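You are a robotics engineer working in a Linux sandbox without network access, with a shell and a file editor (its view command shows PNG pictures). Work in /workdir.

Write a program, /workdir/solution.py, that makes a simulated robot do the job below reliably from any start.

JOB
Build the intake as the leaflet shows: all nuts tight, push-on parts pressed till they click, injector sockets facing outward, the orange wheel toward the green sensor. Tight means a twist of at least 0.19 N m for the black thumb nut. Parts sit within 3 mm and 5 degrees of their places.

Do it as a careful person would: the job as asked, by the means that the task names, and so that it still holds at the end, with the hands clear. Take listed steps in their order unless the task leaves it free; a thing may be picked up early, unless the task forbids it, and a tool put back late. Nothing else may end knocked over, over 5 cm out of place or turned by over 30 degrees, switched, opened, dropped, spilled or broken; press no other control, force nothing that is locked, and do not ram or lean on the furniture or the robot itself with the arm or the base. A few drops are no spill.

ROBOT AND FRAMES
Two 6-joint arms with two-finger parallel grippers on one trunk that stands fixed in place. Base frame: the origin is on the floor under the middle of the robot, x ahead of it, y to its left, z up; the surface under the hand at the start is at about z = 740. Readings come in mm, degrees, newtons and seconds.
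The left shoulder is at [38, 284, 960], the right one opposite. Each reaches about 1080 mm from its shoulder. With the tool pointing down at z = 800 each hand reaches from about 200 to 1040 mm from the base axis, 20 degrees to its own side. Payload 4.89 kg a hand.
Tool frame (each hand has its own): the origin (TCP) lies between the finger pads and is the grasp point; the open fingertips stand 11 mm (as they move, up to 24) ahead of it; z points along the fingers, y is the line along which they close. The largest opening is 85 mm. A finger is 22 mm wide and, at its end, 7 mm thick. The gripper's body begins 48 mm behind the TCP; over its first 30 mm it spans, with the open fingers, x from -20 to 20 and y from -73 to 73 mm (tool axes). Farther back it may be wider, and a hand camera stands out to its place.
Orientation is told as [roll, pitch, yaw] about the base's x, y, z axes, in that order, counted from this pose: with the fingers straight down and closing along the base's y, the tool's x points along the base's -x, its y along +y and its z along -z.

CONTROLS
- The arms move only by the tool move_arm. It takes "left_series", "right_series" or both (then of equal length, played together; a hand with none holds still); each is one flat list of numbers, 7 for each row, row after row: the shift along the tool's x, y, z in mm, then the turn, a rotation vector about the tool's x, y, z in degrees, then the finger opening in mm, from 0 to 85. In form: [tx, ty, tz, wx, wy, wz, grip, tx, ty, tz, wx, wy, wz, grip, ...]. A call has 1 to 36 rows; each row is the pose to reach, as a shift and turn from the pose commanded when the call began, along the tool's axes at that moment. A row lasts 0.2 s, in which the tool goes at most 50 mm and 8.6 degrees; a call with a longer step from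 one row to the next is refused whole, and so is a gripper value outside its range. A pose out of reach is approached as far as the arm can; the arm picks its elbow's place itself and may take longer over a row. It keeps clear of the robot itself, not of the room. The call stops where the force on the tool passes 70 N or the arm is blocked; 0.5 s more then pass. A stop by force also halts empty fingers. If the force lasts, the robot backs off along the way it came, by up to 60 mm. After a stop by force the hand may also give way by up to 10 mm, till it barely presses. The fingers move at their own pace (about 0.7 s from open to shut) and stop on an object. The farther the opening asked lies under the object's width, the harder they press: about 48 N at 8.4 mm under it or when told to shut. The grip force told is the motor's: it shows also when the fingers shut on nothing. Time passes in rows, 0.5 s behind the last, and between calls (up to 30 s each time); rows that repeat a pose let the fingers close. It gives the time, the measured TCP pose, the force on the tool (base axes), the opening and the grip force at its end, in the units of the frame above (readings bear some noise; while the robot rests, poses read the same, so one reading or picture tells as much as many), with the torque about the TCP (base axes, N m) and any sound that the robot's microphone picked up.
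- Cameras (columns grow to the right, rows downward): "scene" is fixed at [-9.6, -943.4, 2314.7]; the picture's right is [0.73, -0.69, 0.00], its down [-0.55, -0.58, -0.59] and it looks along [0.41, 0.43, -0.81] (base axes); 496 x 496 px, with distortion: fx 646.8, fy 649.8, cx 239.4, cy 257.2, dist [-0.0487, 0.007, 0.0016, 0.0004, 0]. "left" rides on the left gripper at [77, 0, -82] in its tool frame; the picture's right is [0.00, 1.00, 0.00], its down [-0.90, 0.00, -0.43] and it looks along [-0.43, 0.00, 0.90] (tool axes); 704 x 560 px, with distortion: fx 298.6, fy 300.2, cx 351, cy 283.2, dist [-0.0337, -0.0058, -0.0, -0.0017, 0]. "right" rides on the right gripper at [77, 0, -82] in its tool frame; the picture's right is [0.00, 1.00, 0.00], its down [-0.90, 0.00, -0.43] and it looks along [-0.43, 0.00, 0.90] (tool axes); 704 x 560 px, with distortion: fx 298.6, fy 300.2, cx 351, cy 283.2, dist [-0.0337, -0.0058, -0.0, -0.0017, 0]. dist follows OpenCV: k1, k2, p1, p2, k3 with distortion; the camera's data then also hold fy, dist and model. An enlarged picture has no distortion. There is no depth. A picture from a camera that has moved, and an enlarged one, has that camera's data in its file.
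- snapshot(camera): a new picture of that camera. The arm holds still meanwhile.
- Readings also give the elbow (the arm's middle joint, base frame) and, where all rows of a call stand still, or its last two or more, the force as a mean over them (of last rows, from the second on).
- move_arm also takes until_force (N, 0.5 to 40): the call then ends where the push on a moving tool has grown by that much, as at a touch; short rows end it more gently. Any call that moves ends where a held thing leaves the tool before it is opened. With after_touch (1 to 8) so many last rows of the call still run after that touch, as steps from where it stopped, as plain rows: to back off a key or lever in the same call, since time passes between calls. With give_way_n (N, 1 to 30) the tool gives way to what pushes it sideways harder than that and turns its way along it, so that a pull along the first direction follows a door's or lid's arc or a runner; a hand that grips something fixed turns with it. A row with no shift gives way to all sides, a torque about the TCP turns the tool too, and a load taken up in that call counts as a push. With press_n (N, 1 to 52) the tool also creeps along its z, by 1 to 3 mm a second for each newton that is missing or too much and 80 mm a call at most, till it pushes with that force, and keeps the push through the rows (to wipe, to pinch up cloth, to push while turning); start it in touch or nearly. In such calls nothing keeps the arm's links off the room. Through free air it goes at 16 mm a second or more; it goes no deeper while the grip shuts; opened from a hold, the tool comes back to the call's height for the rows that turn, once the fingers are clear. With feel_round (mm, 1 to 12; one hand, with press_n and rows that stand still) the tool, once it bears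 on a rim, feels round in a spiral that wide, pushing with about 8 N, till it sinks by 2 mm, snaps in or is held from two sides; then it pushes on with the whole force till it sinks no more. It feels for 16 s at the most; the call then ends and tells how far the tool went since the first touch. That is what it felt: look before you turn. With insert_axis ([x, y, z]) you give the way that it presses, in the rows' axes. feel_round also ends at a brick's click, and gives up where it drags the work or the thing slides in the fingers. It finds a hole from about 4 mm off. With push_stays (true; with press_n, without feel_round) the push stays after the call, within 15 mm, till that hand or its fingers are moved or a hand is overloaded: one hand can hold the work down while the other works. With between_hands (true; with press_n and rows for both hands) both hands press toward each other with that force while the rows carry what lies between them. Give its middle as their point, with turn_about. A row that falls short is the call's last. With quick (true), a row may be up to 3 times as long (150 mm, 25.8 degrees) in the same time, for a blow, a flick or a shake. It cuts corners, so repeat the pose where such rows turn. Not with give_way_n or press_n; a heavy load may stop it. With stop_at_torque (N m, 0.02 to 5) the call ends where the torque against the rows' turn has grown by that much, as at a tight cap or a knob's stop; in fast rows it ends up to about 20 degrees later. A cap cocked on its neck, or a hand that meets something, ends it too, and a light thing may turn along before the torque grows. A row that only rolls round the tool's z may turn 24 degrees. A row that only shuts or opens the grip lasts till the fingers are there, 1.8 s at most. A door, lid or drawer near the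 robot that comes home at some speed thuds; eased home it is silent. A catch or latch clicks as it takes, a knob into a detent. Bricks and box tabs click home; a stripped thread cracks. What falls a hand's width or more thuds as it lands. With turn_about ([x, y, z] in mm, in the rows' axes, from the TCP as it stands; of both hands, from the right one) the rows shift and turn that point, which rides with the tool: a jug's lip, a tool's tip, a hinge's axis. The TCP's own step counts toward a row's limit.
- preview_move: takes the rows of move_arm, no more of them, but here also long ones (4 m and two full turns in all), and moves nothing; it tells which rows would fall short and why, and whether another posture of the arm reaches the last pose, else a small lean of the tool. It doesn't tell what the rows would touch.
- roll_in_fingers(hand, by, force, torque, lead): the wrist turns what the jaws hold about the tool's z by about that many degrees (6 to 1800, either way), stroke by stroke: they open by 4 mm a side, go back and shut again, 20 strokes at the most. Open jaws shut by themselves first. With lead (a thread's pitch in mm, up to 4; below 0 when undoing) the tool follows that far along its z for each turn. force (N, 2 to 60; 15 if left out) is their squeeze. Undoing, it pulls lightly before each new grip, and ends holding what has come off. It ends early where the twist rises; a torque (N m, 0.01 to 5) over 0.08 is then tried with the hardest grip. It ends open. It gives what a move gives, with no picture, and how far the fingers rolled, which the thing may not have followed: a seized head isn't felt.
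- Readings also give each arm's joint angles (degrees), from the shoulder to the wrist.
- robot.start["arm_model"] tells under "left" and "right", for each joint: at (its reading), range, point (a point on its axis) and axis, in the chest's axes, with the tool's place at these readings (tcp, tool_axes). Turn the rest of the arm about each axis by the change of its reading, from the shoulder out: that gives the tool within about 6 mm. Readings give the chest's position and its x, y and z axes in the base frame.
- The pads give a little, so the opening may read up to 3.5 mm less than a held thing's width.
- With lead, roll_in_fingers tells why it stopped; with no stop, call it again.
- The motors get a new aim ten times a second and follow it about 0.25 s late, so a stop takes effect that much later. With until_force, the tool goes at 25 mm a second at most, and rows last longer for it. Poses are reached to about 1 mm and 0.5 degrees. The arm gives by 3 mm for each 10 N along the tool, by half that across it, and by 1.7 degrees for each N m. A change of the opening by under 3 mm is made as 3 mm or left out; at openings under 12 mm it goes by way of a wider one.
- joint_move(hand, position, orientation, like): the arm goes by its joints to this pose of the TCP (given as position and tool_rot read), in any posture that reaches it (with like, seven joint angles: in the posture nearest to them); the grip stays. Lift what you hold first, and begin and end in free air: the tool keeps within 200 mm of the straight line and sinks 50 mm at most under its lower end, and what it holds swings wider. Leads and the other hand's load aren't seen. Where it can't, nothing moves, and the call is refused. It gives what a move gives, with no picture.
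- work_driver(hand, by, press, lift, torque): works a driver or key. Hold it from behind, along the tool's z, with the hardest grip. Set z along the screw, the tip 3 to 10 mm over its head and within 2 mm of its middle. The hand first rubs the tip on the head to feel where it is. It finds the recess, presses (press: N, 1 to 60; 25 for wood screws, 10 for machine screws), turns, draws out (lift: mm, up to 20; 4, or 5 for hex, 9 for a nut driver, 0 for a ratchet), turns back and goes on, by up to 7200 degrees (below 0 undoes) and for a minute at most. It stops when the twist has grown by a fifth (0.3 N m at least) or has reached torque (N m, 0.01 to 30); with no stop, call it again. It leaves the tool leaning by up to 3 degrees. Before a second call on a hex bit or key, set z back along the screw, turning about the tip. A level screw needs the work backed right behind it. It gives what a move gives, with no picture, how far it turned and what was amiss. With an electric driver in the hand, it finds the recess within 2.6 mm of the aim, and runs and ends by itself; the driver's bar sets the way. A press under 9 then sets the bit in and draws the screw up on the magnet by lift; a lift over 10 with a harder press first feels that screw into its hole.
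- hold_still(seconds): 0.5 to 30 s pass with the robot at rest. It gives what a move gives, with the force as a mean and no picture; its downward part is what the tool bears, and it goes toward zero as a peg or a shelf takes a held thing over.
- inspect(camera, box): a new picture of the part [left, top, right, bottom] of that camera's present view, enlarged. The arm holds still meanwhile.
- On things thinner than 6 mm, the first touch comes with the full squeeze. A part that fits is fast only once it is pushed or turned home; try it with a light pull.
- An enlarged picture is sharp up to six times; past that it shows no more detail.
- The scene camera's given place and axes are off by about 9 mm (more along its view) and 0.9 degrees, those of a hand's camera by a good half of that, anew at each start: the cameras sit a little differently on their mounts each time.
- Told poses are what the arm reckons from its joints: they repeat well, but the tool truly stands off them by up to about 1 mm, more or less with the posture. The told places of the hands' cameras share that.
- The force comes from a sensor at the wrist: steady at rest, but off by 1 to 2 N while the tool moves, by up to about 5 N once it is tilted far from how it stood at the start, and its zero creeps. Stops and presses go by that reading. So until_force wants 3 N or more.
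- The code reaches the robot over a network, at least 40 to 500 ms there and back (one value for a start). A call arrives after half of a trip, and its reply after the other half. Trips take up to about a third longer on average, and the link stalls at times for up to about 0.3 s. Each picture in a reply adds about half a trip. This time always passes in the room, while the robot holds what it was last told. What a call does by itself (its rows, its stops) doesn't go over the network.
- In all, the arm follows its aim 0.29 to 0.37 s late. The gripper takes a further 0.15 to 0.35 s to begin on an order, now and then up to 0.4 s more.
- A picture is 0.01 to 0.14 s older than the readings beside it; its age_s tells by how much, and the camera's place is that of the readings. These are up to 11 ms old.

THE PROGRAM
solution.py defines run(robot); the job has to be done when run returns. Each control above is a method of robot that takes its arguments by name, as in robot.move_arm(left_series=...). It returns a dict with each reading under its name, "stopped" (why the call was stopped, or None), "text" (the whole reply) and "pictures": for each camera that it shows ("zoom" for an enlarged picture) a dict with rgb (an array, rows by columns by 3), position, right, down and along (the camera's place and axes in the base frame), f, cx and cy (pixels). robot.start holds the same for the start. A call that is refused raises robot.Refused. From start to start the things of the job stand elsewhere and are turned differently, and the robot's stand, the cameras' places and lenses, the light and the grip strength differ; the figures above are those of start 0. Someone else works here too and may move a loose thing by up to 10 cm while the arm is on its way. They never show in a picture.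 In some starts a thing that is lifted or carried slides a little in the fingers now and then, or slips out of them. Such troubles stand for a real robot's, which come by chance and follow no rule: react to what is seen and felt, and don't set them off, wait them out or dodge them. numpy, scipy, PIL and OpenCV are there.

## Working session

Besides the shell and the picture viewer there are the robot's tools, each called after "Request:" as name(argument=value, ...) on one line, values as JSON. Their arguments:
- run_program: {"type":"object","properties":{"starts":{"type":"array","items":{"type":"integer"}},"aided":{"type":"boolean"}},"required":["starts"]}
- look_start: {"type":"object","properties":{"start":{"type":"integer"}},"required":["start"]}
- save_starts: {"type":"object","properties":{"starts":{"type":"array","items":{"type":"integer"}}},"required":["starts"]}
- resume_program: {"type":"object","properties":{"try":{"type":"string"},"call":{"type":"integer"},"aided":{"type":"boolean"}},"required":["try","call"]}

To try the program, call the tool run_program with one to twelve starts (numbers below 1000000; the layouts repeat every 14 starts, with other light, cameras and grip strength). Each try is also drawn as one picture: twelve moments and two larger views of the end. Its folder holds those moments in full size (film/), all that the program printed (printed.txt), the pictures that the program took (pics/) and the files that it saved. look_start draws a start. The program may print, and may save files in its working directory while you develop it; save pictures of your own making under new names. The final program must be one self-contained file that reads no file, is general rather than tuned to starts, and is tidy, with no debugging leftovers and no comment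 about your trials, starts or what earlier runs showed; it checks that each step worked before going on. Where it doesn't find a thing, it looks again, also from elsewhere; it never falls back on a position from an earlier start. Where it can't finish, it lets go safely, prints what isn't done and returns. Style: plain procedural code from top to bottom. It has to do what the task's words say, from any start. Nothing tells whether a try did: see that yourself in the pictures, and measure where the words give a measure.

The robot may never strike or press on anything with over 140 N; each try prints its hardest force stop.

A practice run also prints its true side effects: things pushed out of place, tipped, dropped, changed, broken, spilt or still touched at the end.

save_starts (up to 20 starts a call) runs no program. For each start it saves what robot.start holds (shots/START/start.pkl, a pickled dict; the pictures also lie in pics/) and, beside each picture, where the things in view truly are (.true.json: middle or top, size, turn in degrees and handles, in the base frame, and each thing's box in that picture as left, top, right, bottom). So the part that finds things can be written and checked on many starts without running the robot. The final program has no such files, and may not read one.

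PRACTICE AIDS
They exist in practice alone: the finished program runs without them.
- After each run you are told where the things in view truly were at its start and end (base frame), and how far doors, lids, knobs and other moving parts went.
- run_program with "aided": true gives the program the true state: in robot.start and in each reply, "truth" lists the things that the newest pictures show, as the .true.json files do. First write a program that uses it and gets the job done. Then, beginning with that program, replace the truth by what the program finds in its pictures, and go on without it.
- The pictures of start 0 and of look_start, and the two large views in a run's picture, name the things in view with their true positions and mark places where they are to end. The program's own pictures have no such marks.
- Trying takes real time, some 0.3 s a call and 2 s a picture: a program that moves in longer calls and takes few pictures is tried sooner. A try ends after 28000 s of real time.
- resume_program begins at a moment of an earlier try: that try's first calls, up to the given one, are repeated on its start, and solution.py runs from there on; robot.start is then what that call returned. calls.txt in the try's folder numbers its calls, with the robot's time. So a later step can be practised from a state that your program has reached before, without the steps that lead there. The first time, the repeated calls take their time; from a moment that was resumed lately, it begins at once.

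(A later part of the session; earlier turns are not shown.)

Request:
run_program(starts=[96,97,98,99,100,101,102,103,104,105,106,107])

```text
start 96: the program ran to its end; ended at 2870 s after 803 calls; force stops 1, the hardest at 70 N; side effects: none; picture: runs/047_start96/film.png
truly, at the start (base frame, mm): red fuel rail middle [745.0, 148.0, 754.0], turned 5.0 degrees; carbon plenum cover middle [546.0, -70.0, 769.0], turned -90.0 degrees; short silver trumpet middle [872.0, -316.0, 758.0], turned -88.0 degrees; long blue trumpet middle [832.0, -109.0, 767.0], turned -161.0 degrees; long blue trumpet middle [719.0, -411.0, 767.0], turned 174.0 degrees; short silver trumpet middle [662.0, -487.0, 758.0], turned 120.0 degrees; fuel injector middle [463.0, 152.0, 748.0], turned 52.0 degrees; fuel injector middle [539.0, 176.0, 748.0], turned 167.0 degrees; fuel injector middle [666.0, 424.0, 748.0], turned -142.0 degrees; fuel injector middle [540.0, 295.0, 748.0], turned -138.0 degrees; black thumb nut middle [542.0, 238.0, 747.0], turned -51.0 degrees; black thumb nut middle [769.0, 359.0, 747.0], turned -57.0 degrees; black thumb nut middle [822.0, -16.0, 747.0], turned 103.0 degrees; black thumb nut middle [534.0, 389.0, 747.0], turned 157.0 degrees; grey pressure sensor middle [492.0, -315.0, 750.0], turned -23.0 degrees; green temperature sensor middle [803.0, -495.0, 749.0], turned 98.0 degrees
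truly, at the end (base frame, mm): red fuel rail middle [666.0, -77.0, 813.0], turned -90.0 degrees; carbon plenum cover middle [758.0, -69.0, 831.0], turned -90.0 degrees; fuel injector middle [675.0, 26.0, 782.0], turned -90.0 degrees; fuel injector middle [675.0, -166.0, 782.0], turned -90.0 degrees; fuel injector middle [675.0, -102.0, 782.0], turned -90.0 degrees; fuel injector middle [675.0, -38.0, 782.0], turned -89.0 degrees; black thumb nut middle [652.0, -134.0, 834.0], turned 8.0 degrees; black thumb nut middle [742.0, 98.0, 813.0], turned -5.0 degrees; black thumb nut middle [742.0, -238.0, 813.0], turned -41.0 degrees; black thumb nut middle [652.0, -6.0, 834.0], turned -144.0 degrees; grey pressure sensor middle [758.0, 13.0, 860.0], turned 90.0 degrees; green temperature sensor middle [757.0, -151.0, 860.0], turned -29.0 degrees; white restrictor middle [757.0, -69.0, 881.0], turned -166.0 degrees; throttle body middle [757.0, -74.0, 920.0], turned -89.0 degrees; red air filter middle [757.0, -69.0, 955.0], turned 71.0 degrees
Trouble: the nut cannot be taken from where it lies
Trouble: the nut cannot be taken from where it lies
Trouble: the grey sensor is not where it seemed to be
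Trouble: the grey sensor is not where it seemed to be
Trouble: the grey sensor cannot be taken from where it lies
Trouble: the grey sensor cannot be taken from where it lies
Trouble: the grey sensor is not where it seemed to be
The intake is built.

start 97: the program ran to its end; ended at 1871 s after 672 calls; force stops 0; side effects: none; picture: runs/047_start97/film.png
truly, at the start (base frame, mm): red fuel rail middle [731.0, -85.0, 754.0], turned 90.0 degrees; carbon plenum cover middle [627.0, -104.0, 769.0], turned -88.0 degrees; short silver trumpet middle [907.0, -344.0, 758.0], turned 4.0 degrees; long blue trumpet middle [950.0, -146.0, 767.0], turned 89.0 degrees; long blue trumpet middle [965.0, -432.0, 767.0], turned -146.0 degrees; short silver trumpet middle [702.0, -373.0, 758.0], turned -89.0 degrees; fuel injector middle [626.0, 199.0, 748.0], turned -87.0 degrees; fuel injector middle [724.0, 171.0, 748.0], turned -98.0 degrees; fuel injector middle [659.0, 259.0, 748.0], turned -126.0 degrees; fuel injector middle [955.0, 0.0, 748.0], turned -6.0 degrees; black thumb nut middle [924.0, 365.0, 747.0], turned 122.0 degrees; black thumb nut middle [705.0, 381.0, 747.0], turned 110.0 degrees; black thumb nut middle [697.0, 129.0, 747.0], turned 98.0 degrees; black thumb nut middle [652.0, 394.0, 747.0], turned 161.0 degrees; grey pressure sensor middle [938.0, -277.0, 750.0], turned -13.0 degrees; green temperature sensor middle [612.0, -452.0, 749.0], turned -89.0 degrees
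truly, at the end (base frame, mm): red fuel rail middle [767.0, -78.0, 813.0], turned -90.0 degrees; carbon plenum cover middle [857.0, -69.0, 831.0], turned -90.0 degrees; fuel injector middle [775.0, -38.0, 782.0], turned -90.0 degrees; fuel injector middle [775.0, -102.0, 782.0], turned -90.0 degrees; fuel injector middle [775.0, 26.0, 782.0], turned -89.0 degrees; fuel injector middle [775.0, -166.0, 782.0], turned -89.0 degrees; black thumb nut middle [842.0, 98.0, 813.0], turned 125.0 degrees; black thumb nut middle [842.0, -238.0, 813.0], turned 147.0 degrees; black thumb nut middle [752.0, -134.0, 834.0], turned 161.0 degrees; black thumb nut middle [752.0, -6.0, 834.0], turned -132.0 degrees; grey pressure sensor middle [858.0, 13.0, 860.0], turned 90.0 degrees; green temperature sensor middle [857.0, -151.0, 860.0], turned 64.0 degrees; white restrictor middle [857.0, -69.0, 881.0], turned -167.0 degrees; throttle body middle [857.0, -74.0, 920.0], turned -92.0 degrees; red air filter middle [857.0, -69.0, 955.0], turned -48.0 degrees
Trouble: the nut is no longer at its place
The intake is built.

start 98: the program ran to its end; ended at 2016 s after 743 calls; force stops 0; side effects: none; picture: runs/047_start98/film.png
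truly, at the start (base frame, mm): red fuel rail middle [731.0, 72.0, 754.0], turned 174.0 degrees; carbon plenum cover middle [572.0, -169.0, 769.0], turned -86.0 degrees; short silver trumpet middle [592.0, -531.0, 758.0], turned -136.0 degrees; long blue trumpet middle [890.0, -217.0, 767.0], turned 80.0 degrees; long blue trumpet middle [785.0, -599.0, 767.0], turned 171.0 degrees; short silver trumpet middle [729.0, -381.0, 758.0], turned 158.0 degrees; fuel injector middle [807.0, 349.0, 748.0], turned 69.0 degrees; fuel injector middle [626.0, 191.0, 748.0], turned -109.0 degrees; fuel injector middle [948.0, 189.0, 748.0], turned -108.0 degrees; fuel injector middle [665.0, -113.0, 750.0], turned 148.0 degrees; black thumb nut middle [535.0, 140.0, 747.0], turned -81.0 degrees; black thumb nut middle [723.0, 295.0, 747.0], turned -29.0 degrees; black thumb nut middle [795.0, 252.0, 747.0], turned 17.0 degrees; black thumb nut middle [600.0, 318.0, 747.0], turned -80.0 degrees; grey pressure sensor middle [588.0, -404.0, 750.0], turned -29.0 degrees; green temperature sensor middle [736.0, -658.0, 749.0], turned 163.0 degrees
truly, at the end (base frame, mm): red fuel rail middle [716.0, -178.0, 813.0], turned -90.0 degrees; carbon plenum cover middle [807.0, -169.0, 831.0], turned -90.0 degrees; fuel injector middle [725.0, -202.0, 782.0], turned -90.0 degrees; fuel injector middle [725.0, -138.0, 782.0], turned -90.0 degrees; fuel injector middle [725.0, -74.0, 782.0], turned -90.0 degrees; fuel injector middle [725.0, -266.0, 782.0], turned -89.0 degrees; black thumb nut middle [702.0, -234.0, 834.0], turned -17.0 degrees; black thumb nut middle [792.0, -2.0, 813.0], turned 52.0 degrees; black thumb nut middle [792.0, -338.0, 813.0], turned 77.0 degrees; black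 thumb nut middle [702.0, -106.0, 834.0], turned -25.0 degrees; grey pressure sensor middle [807.0, -87.0, 860.0], turned 90.0 degrees; green temperature sensor middle [807.0, -251.0, 860.0], turned 94.0 degrees; white restrictor middle [807.0, -169.0, 881.0], turned -174.0 degrees; throttle body middle [807.0, -174.0, 920.0], turned -90.0 degrees; red air filter middle [807.0, -169.0, 955.0], turned -142.0 degrees
The intake is built.

start 99: the program ran to its end; ended at 2504 s after 911 calls; force stops 0; side effects: none; picture: runs/047_start99/film.png
truly, at the start (base frame, mm): red fuel rail middle [807.0, 74.0, 754.0], turned 7.0 degrees; carbon plenum cover middle [579.0, -253.0, 769.0], turned -93.0 degrees; short silver trumpet middle [639.0, -639.0, 758.0], turned -1.0 degrees; long blue trumpet middle [904.0, -343.0, 767.0], turned 126.0 degrees; long blue trumpet middle [1025.0, -577.0, 767.0], turned -97.0 degrees; short silver trumpet middle [770.0, -412.0, 758.0], turned -144.0 degrees; fuel injector middle [832.0, 239.0, 748.0], turned -79.0 degrees; fuel injector middle [893.0, -106.0, 748.0], turned 108.0 degrees; fuel injector middle [665.0, -65.0, 750.0], turned -164.0 degrees; fuel injector middle [1007.0, 222.0, 748.0], turned 37.0 degrees; black thumb nut middle [770.0, 263.0, 747.0], turned -112.0 degrees; black thumb nut middle [686.0, 362.0, 747.0], turned -89.0 degrees; black thumb nut middle [628.0, 168.0, 747.0], turned 79.0 degrees; black thumb nut middle [611.0, 80.0, 747.0], turned 31.0 degrees; grey pressure sensor middle [858.0, -567.0, 750.0], turned 47.0 degrees; green temperature sensor middle [534.0, -601.0, 749.0], turned 146.0 degrees
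truly, at the end (base frame, mm): red fuel rail middle [716.0, -178.0, 813.0], turned -90.0 degrees; carbon plenum cover middle [808.0, -170.0, 831.0], turned -90.0 degrees; fuel injector middle [725.0, -74.0, 782.0], turned -90.0 degrees; fuel injector middle [725.0, -266.0, 782.0], turned -90.0 degrees; fuel injector middle [725.0, -202.0, 782.0], turned -90.0 degrees; fuel injector middle [725.0, -138.0, 782.0], turned -90.0 degrees; black thumb nut middle [792.0, -338.0, 813.0], turned -105.0 degrees; black thumb nut middle [702.0, -234.0, 834.0], turned -28.0 degrees; black thumb nut middle [792.0, -2.0, 813.0], turned 157.0 degrees; black thumb nut middle [702.0, -106.0, 834.0], turned 97.0 degrees; grey pressure sensor middle [808.0, -88.0, 860.0], turned 90.0 degrees; green temperature sensor middle [808.0, -252.0, 860.0], turned 98.0 degrees; white restrictor middle [808.0, -170.0, 881.0], turned -167.0 degrees; throttle body middle [808.0, -174.0, 920.0], turned -90.0 degrees; red air filter middle [808.0, -170.0, 955.0], turned 108.0 degrees
Trouble: the injector slipped out
Trouble: the injector slipped out
Trouble: the injector slipped out
Trouble: the nut slipped out
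Trouble: the nut slipped out
Trouble: the grey sensor slipped out
The intake is built.

start 100: the program ran to its end; ended at 2054 s after 682 calls; force stops 0; side effects: none; picture: runs/047_start100/film.png
truly, at the start (base frame, mm): red fuel rail middle [830.0, 109.0, 754.0], turned -177.0 degrees; carbon plenum cover middle [717.0, -137.0, 769.0], turned -98.0 degrees; short silver trumpet middle [950.0, -711.0, 758.0], turned -126.0 degrees; long blue trumpet middle [890.0, -381.0, 767.0], turned 132.0 degrees; long blue trumpet middle [762.0, -397.0, 767.0], turned -117.0 degrees; short silver trumpet middle [923.0, -605.0, 758.0], turned 108.0 degrees; fuel injector middle [653.0, 142.0, 748.0], turned -95.0 degrees; fuel injector middle [936.0, 250.0, 748.0], turned -84.0 degrees; fuel injector middle [798.0, 339.0, 748.0], turned 22.0 degrees; fuel injector middle [1010.0, -23.0, 748.0], turned 70.0 degrees; black thumb nut middle [830.0, 262.0, 747.0], turned -84.0 degrees; black thumb nut middle [677.0, 216.0, 747.0], turned 42.0 degrees; black thumb nut middle [614.0, -101.0, 747.0], turned 147.0 degrees; black thumb nut middle [731.0, 207.0, 747.0], turned -161.0 degrees; grey pressure sensor middle [893.0, -484.0, 750.0], turned 30.0 degrees; green temperature sensor middle [852.0, -549.0, 749.0], turned 35.0 degrees
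truly, at the end (base frame, mm): red fuel rail middle [816.0, -178.0, 813.0], turned -90.0 degrees; carbon plenum cover middle [908.0, -170.0, 831.0], turned -90.0 degrees; fuel injector middle [825.0, -74.0, 782.0], turned -90.0 degrees; fuel injector middle [825.0, -202.0, 782.0], turned -90.0 degrees; fuel injector middle [825.0, -138.0, 782.0], turned -90.0 degrees; fuel injector middle [825.0, -266.0, 782.0], turned -90.0 degrees; black thumb nut middle [892.0, -338.0, 813.0], turned -36.0 degrees; black thumb nut middle [802.0, -234.0, 834.0], turned 85.0 degrees; black thumb nut middle [802.0, -106.0, 834.0], turned -126.0 degrees; black thumb nut middle [892.0, -2.0, 813.0], turned -33.0 degrees; grey pressure sensor middle [908.0, -88.0, 860.0], turned 90.0 degrees; green temperature sensor middle [908.0, -252.0, 860.0], turned -83.0 degrees; white restrictor middle [908.0, -170.0, 881.0], turned -41.0 degrees; throttle body middle [908.0, -175.0, 920.0], turned -89.0 degrees; red air filter middle [908.0, -170.0, 955.0], turned 115.0 degrees
The intake is built.

start 101: the program ran to its end; ended at 1871 s after 658 calls; force stops 0; side effects: none; picture: runs/047_start101/film.png
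truly, at the start (base frame, mm): red fuel rail middle [724.0, 132.0, 754.0], turned 165.0 degrees; carbon plenum cover middle [549.0, -146.0, 769.0], turned -84.0 degrees; short silver trumpet middle [754.0, -648.0, 758.0], turned -88.0 degrees; long blue trumpet middle [840.0, -415.0, 767.0], turned 134.0 degrees; long blue trumpet middle [559.0, -555.0, 767.0], turned 72.0 degrees; short silver trumpet middle [599.0, -374.0, 758.0], turned -88.0 degrees; fuel injector middle [949.0, 273.0, 748.0], turned -52.0 degrees; fuel injector middle [545.0, 339.0, 748.0], turned -159.0 degrees; fuel injector middle [783.0, 365.0, 748.0], turned 90.0 degrees; fuel injector middle [795.0, 295.0, 748.0], turned 101.0 degrees; black thumb nut middle [509.0, 83.0, 747.0], turned -38.0 degrees; black thumb nut middle [720.0, 311.0, 747.0], turned -149.0 degrees; black thumb nut middle [530.0, 216.0, 747.0], turned -175.0 degrees; black thumb nut middle [491.0, 286.0, 747.0], turned 134.0 degrees; grey pressure sensor middle [491.0, -432.0, 750.0], turned -132.0 degrees; green temperature sensor middle [676.0, -500.0, 749.0], turned -153.0 degrees
truly, at the end (base frame, mm): red fuel rail middle [667.0, -128.0, 813.0], turned -90.0 degrees; carbon plenum cover middle [758.0, -120.0, 831.0], turned -90.0 degrees; fuel injector middle [675.0, -216.0, 782.0], turned -90.0 degrees; fuel injector middle [675.0, -24.0, 782.0], turned -90.0 degrees; fuel injector middle [675.0, -88.0, 782.0], turned -90.0 degrees; fuel injector middle [675.0, -152.0, 782.0], turned -90.0 degrees; black thumb nut middle [742.0, -288.0, 813.0], turned 4.0 degrees; black thumb nut middle [742.0, 48.0, 813.0], turned -75.0 degrees; black thumb nut middle [652.0, -184.0, 834.0], turned -97.0 degrees;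 black thumb nut middle [652.0, -56.0, 834.0], turned -153.0 degrees; grey pressure sensor middle [758.0, -38.0, 860.0], turned 90.0 degrees; green temperature sensor middle [758.0, -202.0, 860.0], turned 109.0 degrees; white restrictor middle [758.0, -120.0, 881.0], turned 24.0 degrees; throttle body middle [758.0, -125.0, 920.0], turned -89.0 degrees; red air filter middle [758.0, -120.0, 955.0], turned -99.0 degrees
Trouble: the nut is no longer at its place
The intake is built.

start 102: the program ran to its end; ended at 1905 s after 713 calls; force stops 0; side effects: none; picture: runs/047_start102/film.png
truly, at the start (base frame, mm): red fuel rail middle [665.0, 239.0, 754.0], turned 180.0 degrees; carbon plenum cover middle [546.0, -20.0, 769.0], turned -90.0 degrees; short silver trumpet middle [850.0, -310.0, 758.0], turned 95.0 degrees; long blue trumpet middle [844.0, -95.0, 767.0], turned -133.0 degrees; long blue trumpet middle [815.0, -430.0, 767.0], turned -79.0 degrees; short silver trumpet middle [588.0, -426.0, 758.0], turned 172.0 degrees; fuel injector middle [464.0, 291.0, 748.0], turned -66.0 degrees; fuel injector middle [564.0, 490.0, 748.0], turned 125.0 degrees; fuel injector middle [842.0, 459.0, 748.0], turned -105.0 degrees; fuel injector middle [902.0, 274.0, 748.0], turned -133.0 degrees; black thumb nut middle [512.0, 227.0, 747.0], turned -7.0 degrees; black thumb nut middle [687.0, 182.0, 747.0], turned 176.0 degrees; black thumb nut middle [550.0, 318.0, 747.0], turned -110.0 degrees; black thumb nut middle [718.0, 427.0, 747.0], turned 19.0 degrees; grey pressure sensor middle [609.0, -270.0, 750.0], turned 26.0 degrees; green temperature sensor middle [611.0, -319.0, 749.0], turned -155.0 degrees
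truly, at the end (base frame, mm): red fuel rail middle [666.0, -28.0, 813.0], turned -90.0 degrees; carbon plenum cover middle [758.0, -20.0, 831.0], turned -90.0 degrees; fuel injector middle [675.0, 76.0, 782.0], turned -91.0 degrees; fuel injector middle [675.0, 12.0, 782.0], turned -90.0 degrees; fuel injector middle [675.0, -116.0, 782.0], turned -90.0 degrees; fuel injector middle [675.0, -52.0, 782.0], turned -91.0 degrees; black thumb nut middle [652.0, 44.0, 834.0], turned 67.0 degrees; black thumb nut middle [742.0, -188.0, 813.0], turned 161.0 degrees; black thumb nut middle [652.0, -84.0, 834.0], turned -59.0 degrees; black thumb nut middle [742.0, 148.0, 813.0], turned 79.0 degrees; grey pressure sensor middle [758.0, 62.0, 860.0], turned 90.0 degrees; green temperature sensor middle [758.0, -102.0, 860.0], turned -56.0 degrees; white restrictor middle [758.0, -21.0, 881.0], turned -61.0 degrees; throttle body middle [758.0, -25.0, 920.0], turned -89.0 degrees; red air filter middle [758.0, -21.0, 955.0], turned -156.0 degrees
Trouble: the injector is no longer at its place
Trouble: the restrictor slipped out
The intake is built.

start 103: the program ran to its end; ended at 1983 s after 734 calls; force stops 0; side effects: none; picture: runs/047_start103/film.png
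truly, at the start (base frame, mm): red fuel rail middle [665.0, 389.0, 754.0], turned 180.0 degrees; carbon plenum cover middle [532.0, 142.0, 769.0], turned -92.0 degrees; short silver trumpet middle [859.0, -109.0, 758.0], turned -91.0 degrees; long blue trumpet middle [875.0, 67.0, 767.0], turned -77.0 degrees; long blue trumpet middle [590.0, -375.0, 767.0], turned -86.0 degrees; short silver trumpet middle [712.0, -269.0, 758.0], turned -71.0 degrees; fuel injector middle [569.0, 467.0, 748.0], turned 60.0 degrees; fuel injector middle [834.0, 179.0, 748.0], turned -35.0 degrees; fuel injector middle [819.0, 336.0, 748.0], turned 13.0 degrees; fuel injector middle [579.0, 563.0, 748.0], turned 149.0 degrees; black thumb nut middle [854.0, 258.0, 747.0], turned 141.0 degrees; black thumb nut middle [616.0, 251.0, 747.0], turned 113.0 degrees; black thumb nut middle [624.0, 141.0, 747.0], turned 143.0 degrees; black thumb nut middle [846.0, 563.0, 747.0], turned -167.0 degrees; grey pressure sensor middle [605.0, -275.0, 750.0], turned -44.0 degrees; green temperature sensor middle [540.0, -144.0, 749.0], turned 61.0 degrees
truly, at the end (base frame, mm): red fuel rail middle [666.0, 122.0, 813.0], turned -90.0 degrees; carbon plenum cover middle [757.0, 130.0, 831.0], turned -90.0 degrees; fuel injector middle [675.0, 226.0, 782.0], turned -90.0 degrees; fuel injector middle [675.0, 34.0, 782.0], turned -89.0 degrees; fuel injector middle [675.0, 98.0, 782.0], turned -90.0 degrees; fuel injector middle [675.0, 162.0, 782.0], turned -90.0 degrees; black thumb nut middle [742.0, 298.0, 813.0], turned -126.0 degrees; black thumb nut middle [652.0, 194.0, 834.0], turned -167.0 degrees; black thumb nut middle [742.0, -38.0, 813.0], turned -162.0 degrees; black thumb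 nut middle [652.0, 66.0, 834.0], turned -118.0 degrees; grey pressure sensor middle [757.0, 212.0, 860.0], turned -90.0 degrees; green temperature sensor middle [757.0, 48.0, 860.0], turned -14.0 degrees; white restrictor middle [757.0, 130.0, 881.0], turned -14.0 degrees; throttle body middle [757.0, 125.0, 920.0], turned -89.0 degrees; red air filter middle [757.0, 130.0, 955.0], turned 78.0 degrees; injector block middle [718.0, 475.0, 747.0], turned -90.0 degrees
Trouble: the injector slipped out
Trouble: the blue trumpet slipped out
Trouble: the blue trumpet slipped out
The intake is built.

start 104: the program ran to its end; ended at 2444 s after 834 calls; force stops 0; side effects: none; picture: runs/047_start104/film.png
truly, at the start (base frame, mm): red fuel rail middle [799.0, 106.0, 754.0], turned 176.0 degrees; carbon plenum cover middle [678.0, -137.0, 769.0], turned -86.0 degrees; short silver trumpet middle [952.0, -291.0, 758.0], turned 26.0 degrees; long blue trumpet middle [953.0, -507.0, 767.0], turned 28.0 degrees; long blue trumpet middle [729.0, -378.0, 767.0], turned -138.0 degrees; short silver trumpet middle [821.0, -395.0, 758.0], turned 97.0 degrees; fuel injector middle [618.0, 329.0, 748.0], turned 46.0 degrees; fuel injector middle [891.0, 328.0, 748.0], turned 124.0 degrees; fuel injector middle [790.0, 259.0, 748.0], turned -103.0 degrees; fuel injector middle [828.0, 31.0, 750.0], turned 18.0 degrees; black thumb nut middle [643.0, 186.0, 747.0], turned -84.0 degrees; black thumb nut middle [631.0, 92.0, 747.0], turned -52.0 degrees; black thumb nut middle [1049.0, 125.0, 747.0], turned -153.0 degrees; black thumb nut middle [711.0, 293.0, 747.0], turned 71.0 degrees; grey pressure sensor middle [756.0, -493.0, 750.0], turned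 -38.0 degrees; green temperature sensor middle [809.0, -486.0, 749.0], turned -134.0 degrees
truly, at the end (base frame, mm): red fuel rail middle [766.0, -178.0, 813.0], turned -90.0 degrees; carbon plenum cover middle [858.0, -170.0, 831.0], turned -90.0 degrees; fuel injector middle [775.0, -138.0, 782.0], turned -90.0 degrees; fuel injector middle [775.0, -74.0, 782.0], turned -90.0 degrees; fuel injector middle [775.0, -202.0, 782.0], turned -91.0 degrees; fuel injector middle [775.0, -266.0, 782.0], turned -89.0 degrees; black thumb nut middle [752.0, -234.0, 834.0], turned -19.0 degrees; black thumb nut middle [752.0, -106.0, 834.0], turned 26.0 degrees; black thumb nut middle [842.0, -338.0, 813.0], turned -97.0 degrees; black thumb nut middle [842.0, -2.0, 813.0], turned 96.0 degrees; grey pressure sensor middle [858.0, -88.0, 860.0], turned -90.0 degrees; green temperature sensor middle [858.0, -252.0, 860.0], turned 113.0 degrees; white restrictor middle [858.0, -170.0, 881.0], turned 119.0 degrees; throttle body middle [858.0, -174.0, 920.0], turned -89.0 degrees; red air filter middle [858.0, -170.0, 955.0], turned 176.0 degrees
Trouble: the injector slipped out
Trouble: the injector cannot be taken from where it lies
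Trouble: the injector cannot be taken from where it lies
Trouble: the nut is no longer at its place
Trouble: the nut is not where it seemed to be
Trouble: the nut cannot be taken from where it lies
Trouble: the nut is not where it seemed to be
The intake is built.

start 105: the program ran to its end; ended at 2071 s after 683 calls; force stops 0; side effects: none; picture: runs/047_start105/film.png
truly, at the start (base frame, mm): red fuel rail middle [691.0, 416.0, 754.0], turned -31.0 degrees; carbon plenum cover middle [603.0, -36.0, 769.0], turned 91.0 degrees; short silver trumpet middle [603.0, -525.0, 758.0], turned -98.0 degrees; long blue trumpet middle [682.0, -485.0, 767.0], turned 63.0 degrees; long blue trumpet middle [795.0, -578.0, 767.0], turned 139.0 degrees; short silver trumpet middle [712.0, -310.0, 758.0], turned -6.0 degrees; fuel injector middle [877.0, 59.0, 748.0], turned 173.0 degrees; fuel injector middle [927.0, 132.0, 748.0], turned 61.0 degrees; fuel injector middle [525.0, 317.0, 748.0], turned 35.0 degrees; fuel injector middle [848.0, 132.0, 748.0], turned -96.0 degrees; black thumb nut middle [730.0, 204.0, 747.0], turned 23.0 degrees; black thumb nut middle [646.0, 199.0, 747.0], turned 86.0 degrees; black thumb nut middle [959.0, 193.0, 747.0], turned 175.0 degrees; black thumb nut middle [591.0, 287.0, 747.0], turned 170.0 degrees; grey pressure sensor middle [853.0, -390.0, 750.0], turned 16.0 degrees; green temperature sensor middle [539.0, -296.0, 749.0], turned -76.0 degrees
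truly, at the end (base frame, mm): red fuel rail middle [717.0, -78.0, 813.0], turned -90.0 degrees; carbon plenum cover middle [809.0, -69.0, 831.0], turned -90.0 degrees; fuel injector middle [725.0, -166.0, 782.0], turned -90.0 degrees; fuel injector middle [725.0, -38.0, 782.0], turned -89.0 degrees; fuel injector middle [725.0, 26.0, 782.0], turned -91.0 degrees; fuel injector middle [725.0, -102.0, 782.0], turned -90.0 degrees; black thumb nut middle [792.0, 98.0, 813.0], turned 65.0 degrees; black thumb nut middle [702.0, -134.0, 834.0], turned 170.0 degrees; black thumb nut middle [792.0, -238.0, 813.0], turned -167.0 degrees; black thumb nut middle [702.0, -6.0, 834.0], turned -97.0 degrees; grey pressure sensor middle [809.0, 13.0, 860.0], turned 90.0 degrees; green temperature sensor middle [809.0, -151.0, 860.0], turned -174.0 degrees; white restrictor middle [809.0, -69.0, 881.0], turned -152.0 degrees; throttle body middle [809.0, -74.0, 920.0], turned -89.0 degrees; red air filter middle [809.0, -69.0, 955.0], turned 57.0 degrees
The intake is built.

start 106: the program ran to its end; ended at 2099 s after 759 calls; force stops 0; side effects: none; picture: runs/047_start106/film.png
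truly, at the start (base frame, mm): red fuel rail middle [645.0, 131.0, 754.0], turned 180.0 degrees; carbon plenum cover middle [572.0, -117.0, 769.0], turned -81.0 degrees; short silver trumpet middle [666.0, -564.0, 758.0], turned 20.0 degrees; long blue trumpet middle [905.0, -494.0, 767.0], turned -113.0 degrees; long blue trumpet middle [863.0, -261.0, 767.0], turned -84.0 degrees; short silver trumpet middle [491.0, -354.0, 758.0], turned -103.0 degrees; fuel injector middle [680.0, 400.0, 748.0], turned 128.0 degrees; fuel injector middle [842.0, 249.0, 748.0], turned 10.0 degrees; fuel injector middle [502.0, 228.0, 748.0], turned 85.0 degrees; fuel injector middle [848.0, 95.0, 748.0], turned -39.0 degrees; black thumb nut middle [730.0, 328.0, 747.0], turned -90.0 degrees; black thumb nut middle [585.0, 358.0, 747.0], turned 142.0 degrees; black thumb nut middle [841.0, 188.0, 747.0], turned -113.0 degrees; black thumb nut middle [574.0, 198.0, 747.0], turned 80.0 degrees; grey pressure sensor middle [921.0, -343.0, 750.0], turned -74.0 degrees; green temperature sensor middle [602.0, -497.0, 749.0], turned -112.0 degrees
truly, at the end (base frame, mm): red fuel rail middle [667.0, -128.0, 813.0], turned -90.0 degrees; carbon plenum cover middle [758.0, -120.0, 831.0], turned -90.0 degrees; fuel injector middle [675.0, -88.0, 782.0], turned -90.0 degrees; fuel injector middle [675.0, -152.0, 782.0], turned -90.0 degrees; fuel injector middle [675.0, -24.0, 782.0], turned -90.0 degrees; fuel injector middle [675.0, -216.0, 782.0], turned -90.0 degrees; black thumb nut middle [742.0, 48.0, 813.0], turned -39.0 degrees; black thumb nut middle [652.0, -56.0, 834.0], turned -167.0 degrees; black thumb nut middle [742.0, -288.0, 813.0], turned -71.0 degrees; black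 thumb nut middle [652.0, -184.0, 834.0], turned 161.0 degrees; grey pressure sensor middle [758.0, -38.0, 860.0], turned 90.0 degrees; green temperature sensor middle [758.0, -202.0, 860.0], turned 97.0 degrees; white restrictor middle [758.0, -120.0, 881.0], turned 94.0 degrees; throttle body middle [758.0, -125.0, 920.0], turned -90.0 degrees; red air filter middle [758.0, -120.0, 955.0], turned 138.0 degrees
Trouble: the injector slipped out
Trouble: the nut slipped out
Trouble: the filter slipped out
The intake is built.

start 107: the program ran to its end; ended at 1886 s after 652 calls; force stops 0; side effects: none; picture: runs/047_start107/film.png
truly, at the start (base frame, mm): red fuel rail middle [1012.0, 448.0, 754.0], turned 61.0 degrees; carbon plenum cover middle [662.0, -3.0, 769.0], turned -92.0 degrees; short silver trumpet middle [870.0, -354.0, 758.0], turned 85.0 degrees; long blue trumpet middle [925.0, -171.0, 767.0], turned -55.0 degrees; long blue trumpet middle [806.0, -257.0, 767.0], turned 75.0 degrees; short silver trumpet middle [960.0, -386.0, 758.0], turned -4.0 degrees; fuel injector middle [575.0, 293.0, 748.0], turned 42.0 degrees; fuel injector middle [733.0, 503.0, 748.0], turned -159.0 degrees; fuel injector middle [791.0, 235.0, 750.0], turned 33.0 degrees; fuel injector middle [626.0, 528.0, 748.0], turned -23.0 degrees; black thumb nut middle [699.0, 413.0, 747.0], turned -97.0 degrees; black thumb nut middle [799.0, 294.0, 747.0], turned 96.0 degrees; black thumb nut middle [725.0, 272.0, 747.0], turned -167.0 degrees; black thumb nut middle [853.0, 446.0, 747.0], turned 111.0 degrees; grey pressure sensor middle [761.0, -503.0, 750.0], turned -100.0 degrees; green temperature sensor middle [583.0, -233.0, 749.0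], turned 57.0 degrees
truly, at the end (base frame, mm): red fuel rail middle [766.0, 22.0, 813.0], turned -90.0 degrees; carbon plenum cover middle [857.0, 30.0, 831.0], turned -90.0 degrees; fuel injector middle [775.0, 126.0, 782.0], turned -91.0 degrees; fuel injector middle [775.0, -2.0, 782.0], turned -91.0 degrees; fuel injector middle [775.0, -66.0, 782.0], turned -90.0 degrees; fuel injector middle [775.0, 62.0, 782.0], turned -90.0 degrees; black thumb nut middle [752.0, 94.0, 834.0], turned -24.0 degrees; black thumb nut middle [842.0, 198.0, 813.0], turned 175.0 degrees; black thumb nut middle [752.0, -34.0, 834.0], turned -68.0 degrees; black thumb nut middle [842.0, -138.0, 813.0], turned -104.0 degrees; grey pressure sensor middle [857.0, 112.0, 860.0], turned -90.0 degrees; green temperature sensor middle [857.0, -52.0, 860.0], turned -43.0 degrees; white restrictor middle [857.0, 30.0, 881.0], turned -150.0 degrees; throttle body middle [857.0, 25.0, 920.0], turned -89.0 degrees; red air filter middle [857.0, 30.0, 955.0], turned 153.0 degrees
The intake is built.
```

```bash
cd /workdir; md5sum solution.py data/final_047.py; ls runs/047_start96 | head; ls runs/047_start96/pics | wc -l; head -5 runs/047_start96/calls.txt | cut -c1-220; grep -n -i -m5 "limit\|70 N\|force on" runs/047_start96/calls.txt | cut -c1-300; grep -c slipped runs/047_start*/printed.txt
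```

```text
4ee19d025ea93f21872d08bd484c52fe  solution.py
4ee19d025ea93f21872d08bd484c52fe  data/final_047.py
calls.txt
film
film.png
pics
printed.txt
solution.py
516
1 2.5 s move_arm
2 2.9 s inspect
3 6.5 s move_arm
4 6.9 s inspect
5 9.8 s move_arm
runs/047_start100/printed.txt:0
runs/047_start101/printed.txt:0
runs/047_start102/printed.txt:1
runs/047_start103/printed.txt:3
runs/047_start104/printed.txt:1
runs/047_start105/printed.txt:0
runs/047_start106/printed.txt:3
runs/047_start107/printed.txt:0
runs/047_start96/printed.txt:0
runs/047_start97/printed.txt:0
runs/047_start98/printed.txt:0
runs/047_start99/printed.txt:6
```

View /workdir/runs/047_start96/film.png

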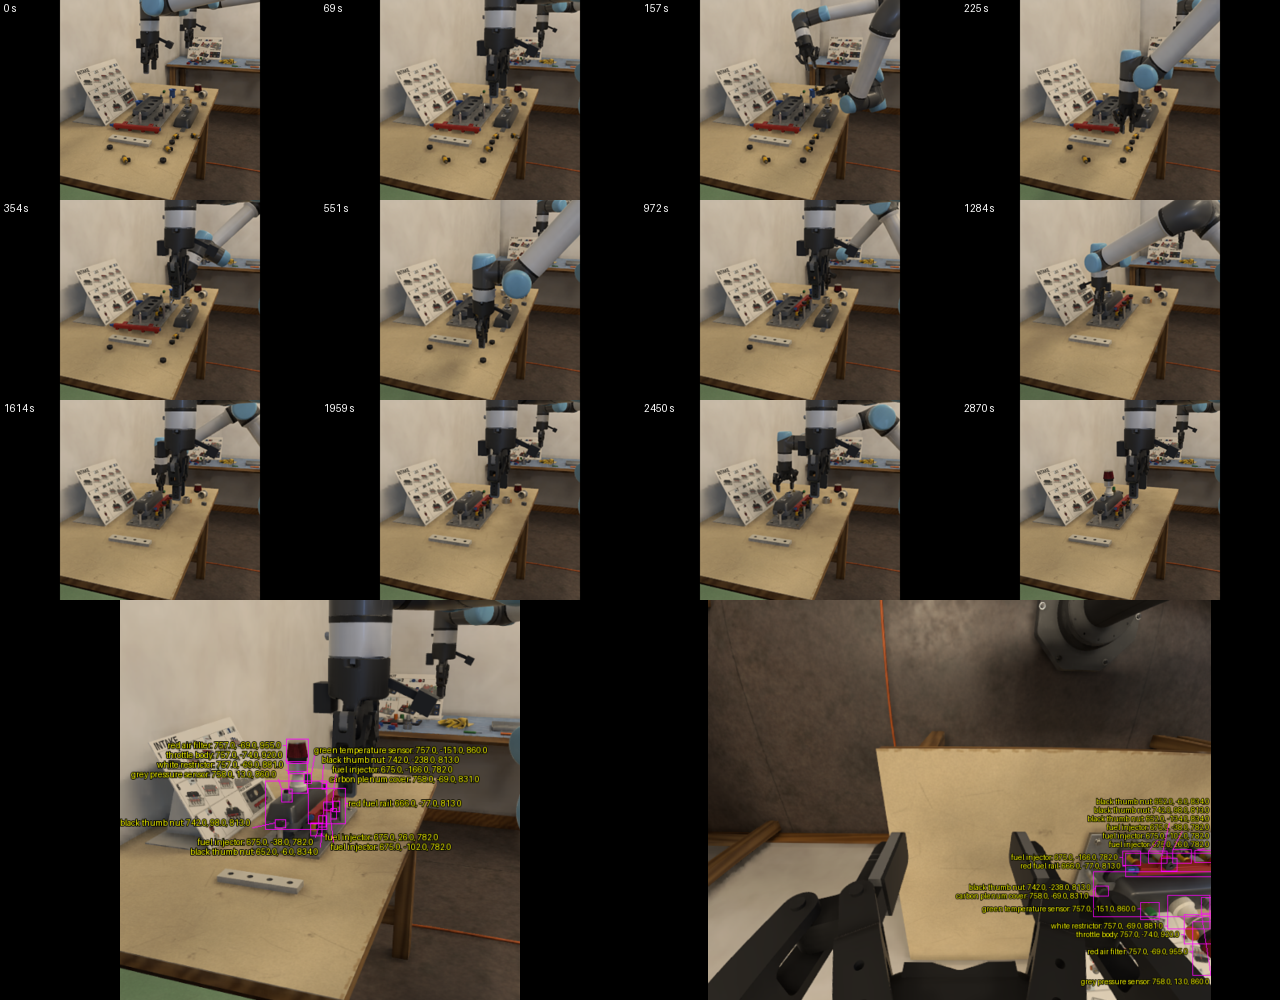

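```bash
cd /workdir && md5sum solution.py data/final_047.py && ls runs | tail -15 && cat runs/047_start96/printed.txt | head -60 && wc -l runs/047_start96/calls.txt && head -20 runs/047_start96/calls.txt && ls runs/047_start96 && ls runs/047_start96/pics | head
```

```text
4ee19d025ea93f21872d08bd484c52fe  solution.py
4ee19d025ea93f21872d08bd484c52fe  data/final_047.py
046_start95
047_start100
047_start101
047_start102
047_start103
047_start104
047_start105
047_start106
047_start107
047_start96
047_start97
047_start98
047_start99
x72
x78
Trouble: the nut cannot be taken from where it lies
Trouble: the nut cannot be taken from where it lies
Trouble: the grey sensor is not where it seemed to be
Trouble: the grey sensor is not where it seemed to be
Trouble: the grey sensor cannot be taken from where it lies
Trouble: the grey sensor cannot be taken from where it lies
Trouble: the grey sensor is not where it seemed to be
The intake is built.
803 runs/047_start96/calls.txt
1 2.5 s move_arm
2 2.9 s inspect
3 6.5 s move_arm
4 6.9 s inspect
5 9.8 s move_arm
6 10.2 s inspect
7 13.6 s move_arm
8 13.9 s inspect
9 17.2 s move_arm
10 19.6 s move_arm
11 20.1 s snapshot
12 23.2 s move_arm
13 23.6 s snapshot
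14 27.3 s move_arm
15 27.7 s snapshot
16 31.0 s move_arm
17 31.5 s snapshot
18 33.8 s move_arm
19 37.8 s move_arm
20 38.3 s snapshot
calls.txt
film
film.png
pics
printed.txt
solution.py
000_left.json
000_left.png
000_right.json
000_right.png
000_scene.json
000_scene.png
002_zoom.json
002_zoom.png
005_zoom.json
005_zoom.png
```

```bash
cd /workdir && ls src && wc -l src/*.py && cat build.sh
```

```text
00_header.py
10_geometry.py
20_shapes.py
30_arm.py
40_vision.py
45_finding.py
50_planning.py
55_looking.py
60_handling.py
70_job.py
    16 src/00_header.py
   178 src/10_geometry.py
   162 src/20_shapes.py
   165 src/30_arm.py
   311 src/40_vision.py
   184 src/45_finding.py
   417 src/50_planning.py
   244 src/55_looking.py
   317 src/60_handling.py
   162 src/70_job.py
  2156 total
#!/bin/bash
# usage: build.sh final | build.sh [stop_after_step] [run_folder step]
cd /workdir
python - "$@" <<'P'
import sys,glob,pickle,os
s='\n\n'.join(open(f).read() for f in sorted(glob.glob('src/*.py'))); a=sys.argv[1:]
if a[:1]!=['final']:
    res=(a[1],int(a[2])) if len(a)>2 else None
    s+='\n_STOP=%s; _RESUME=%r\n'%(a[0] if a else 99,res)+open('dev/hooks.py').read()+(open(os.environ['X']).read() if os.environ.get('X') else '')
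    if res: print('resume at call',pickle.load(open('runs/%s/ck%d.pkl'%res,'rb'))['n'])
open('solution.py','w').write(s); compile(s,'s','exec'); print(s.count('\n'),'lines')
P
```

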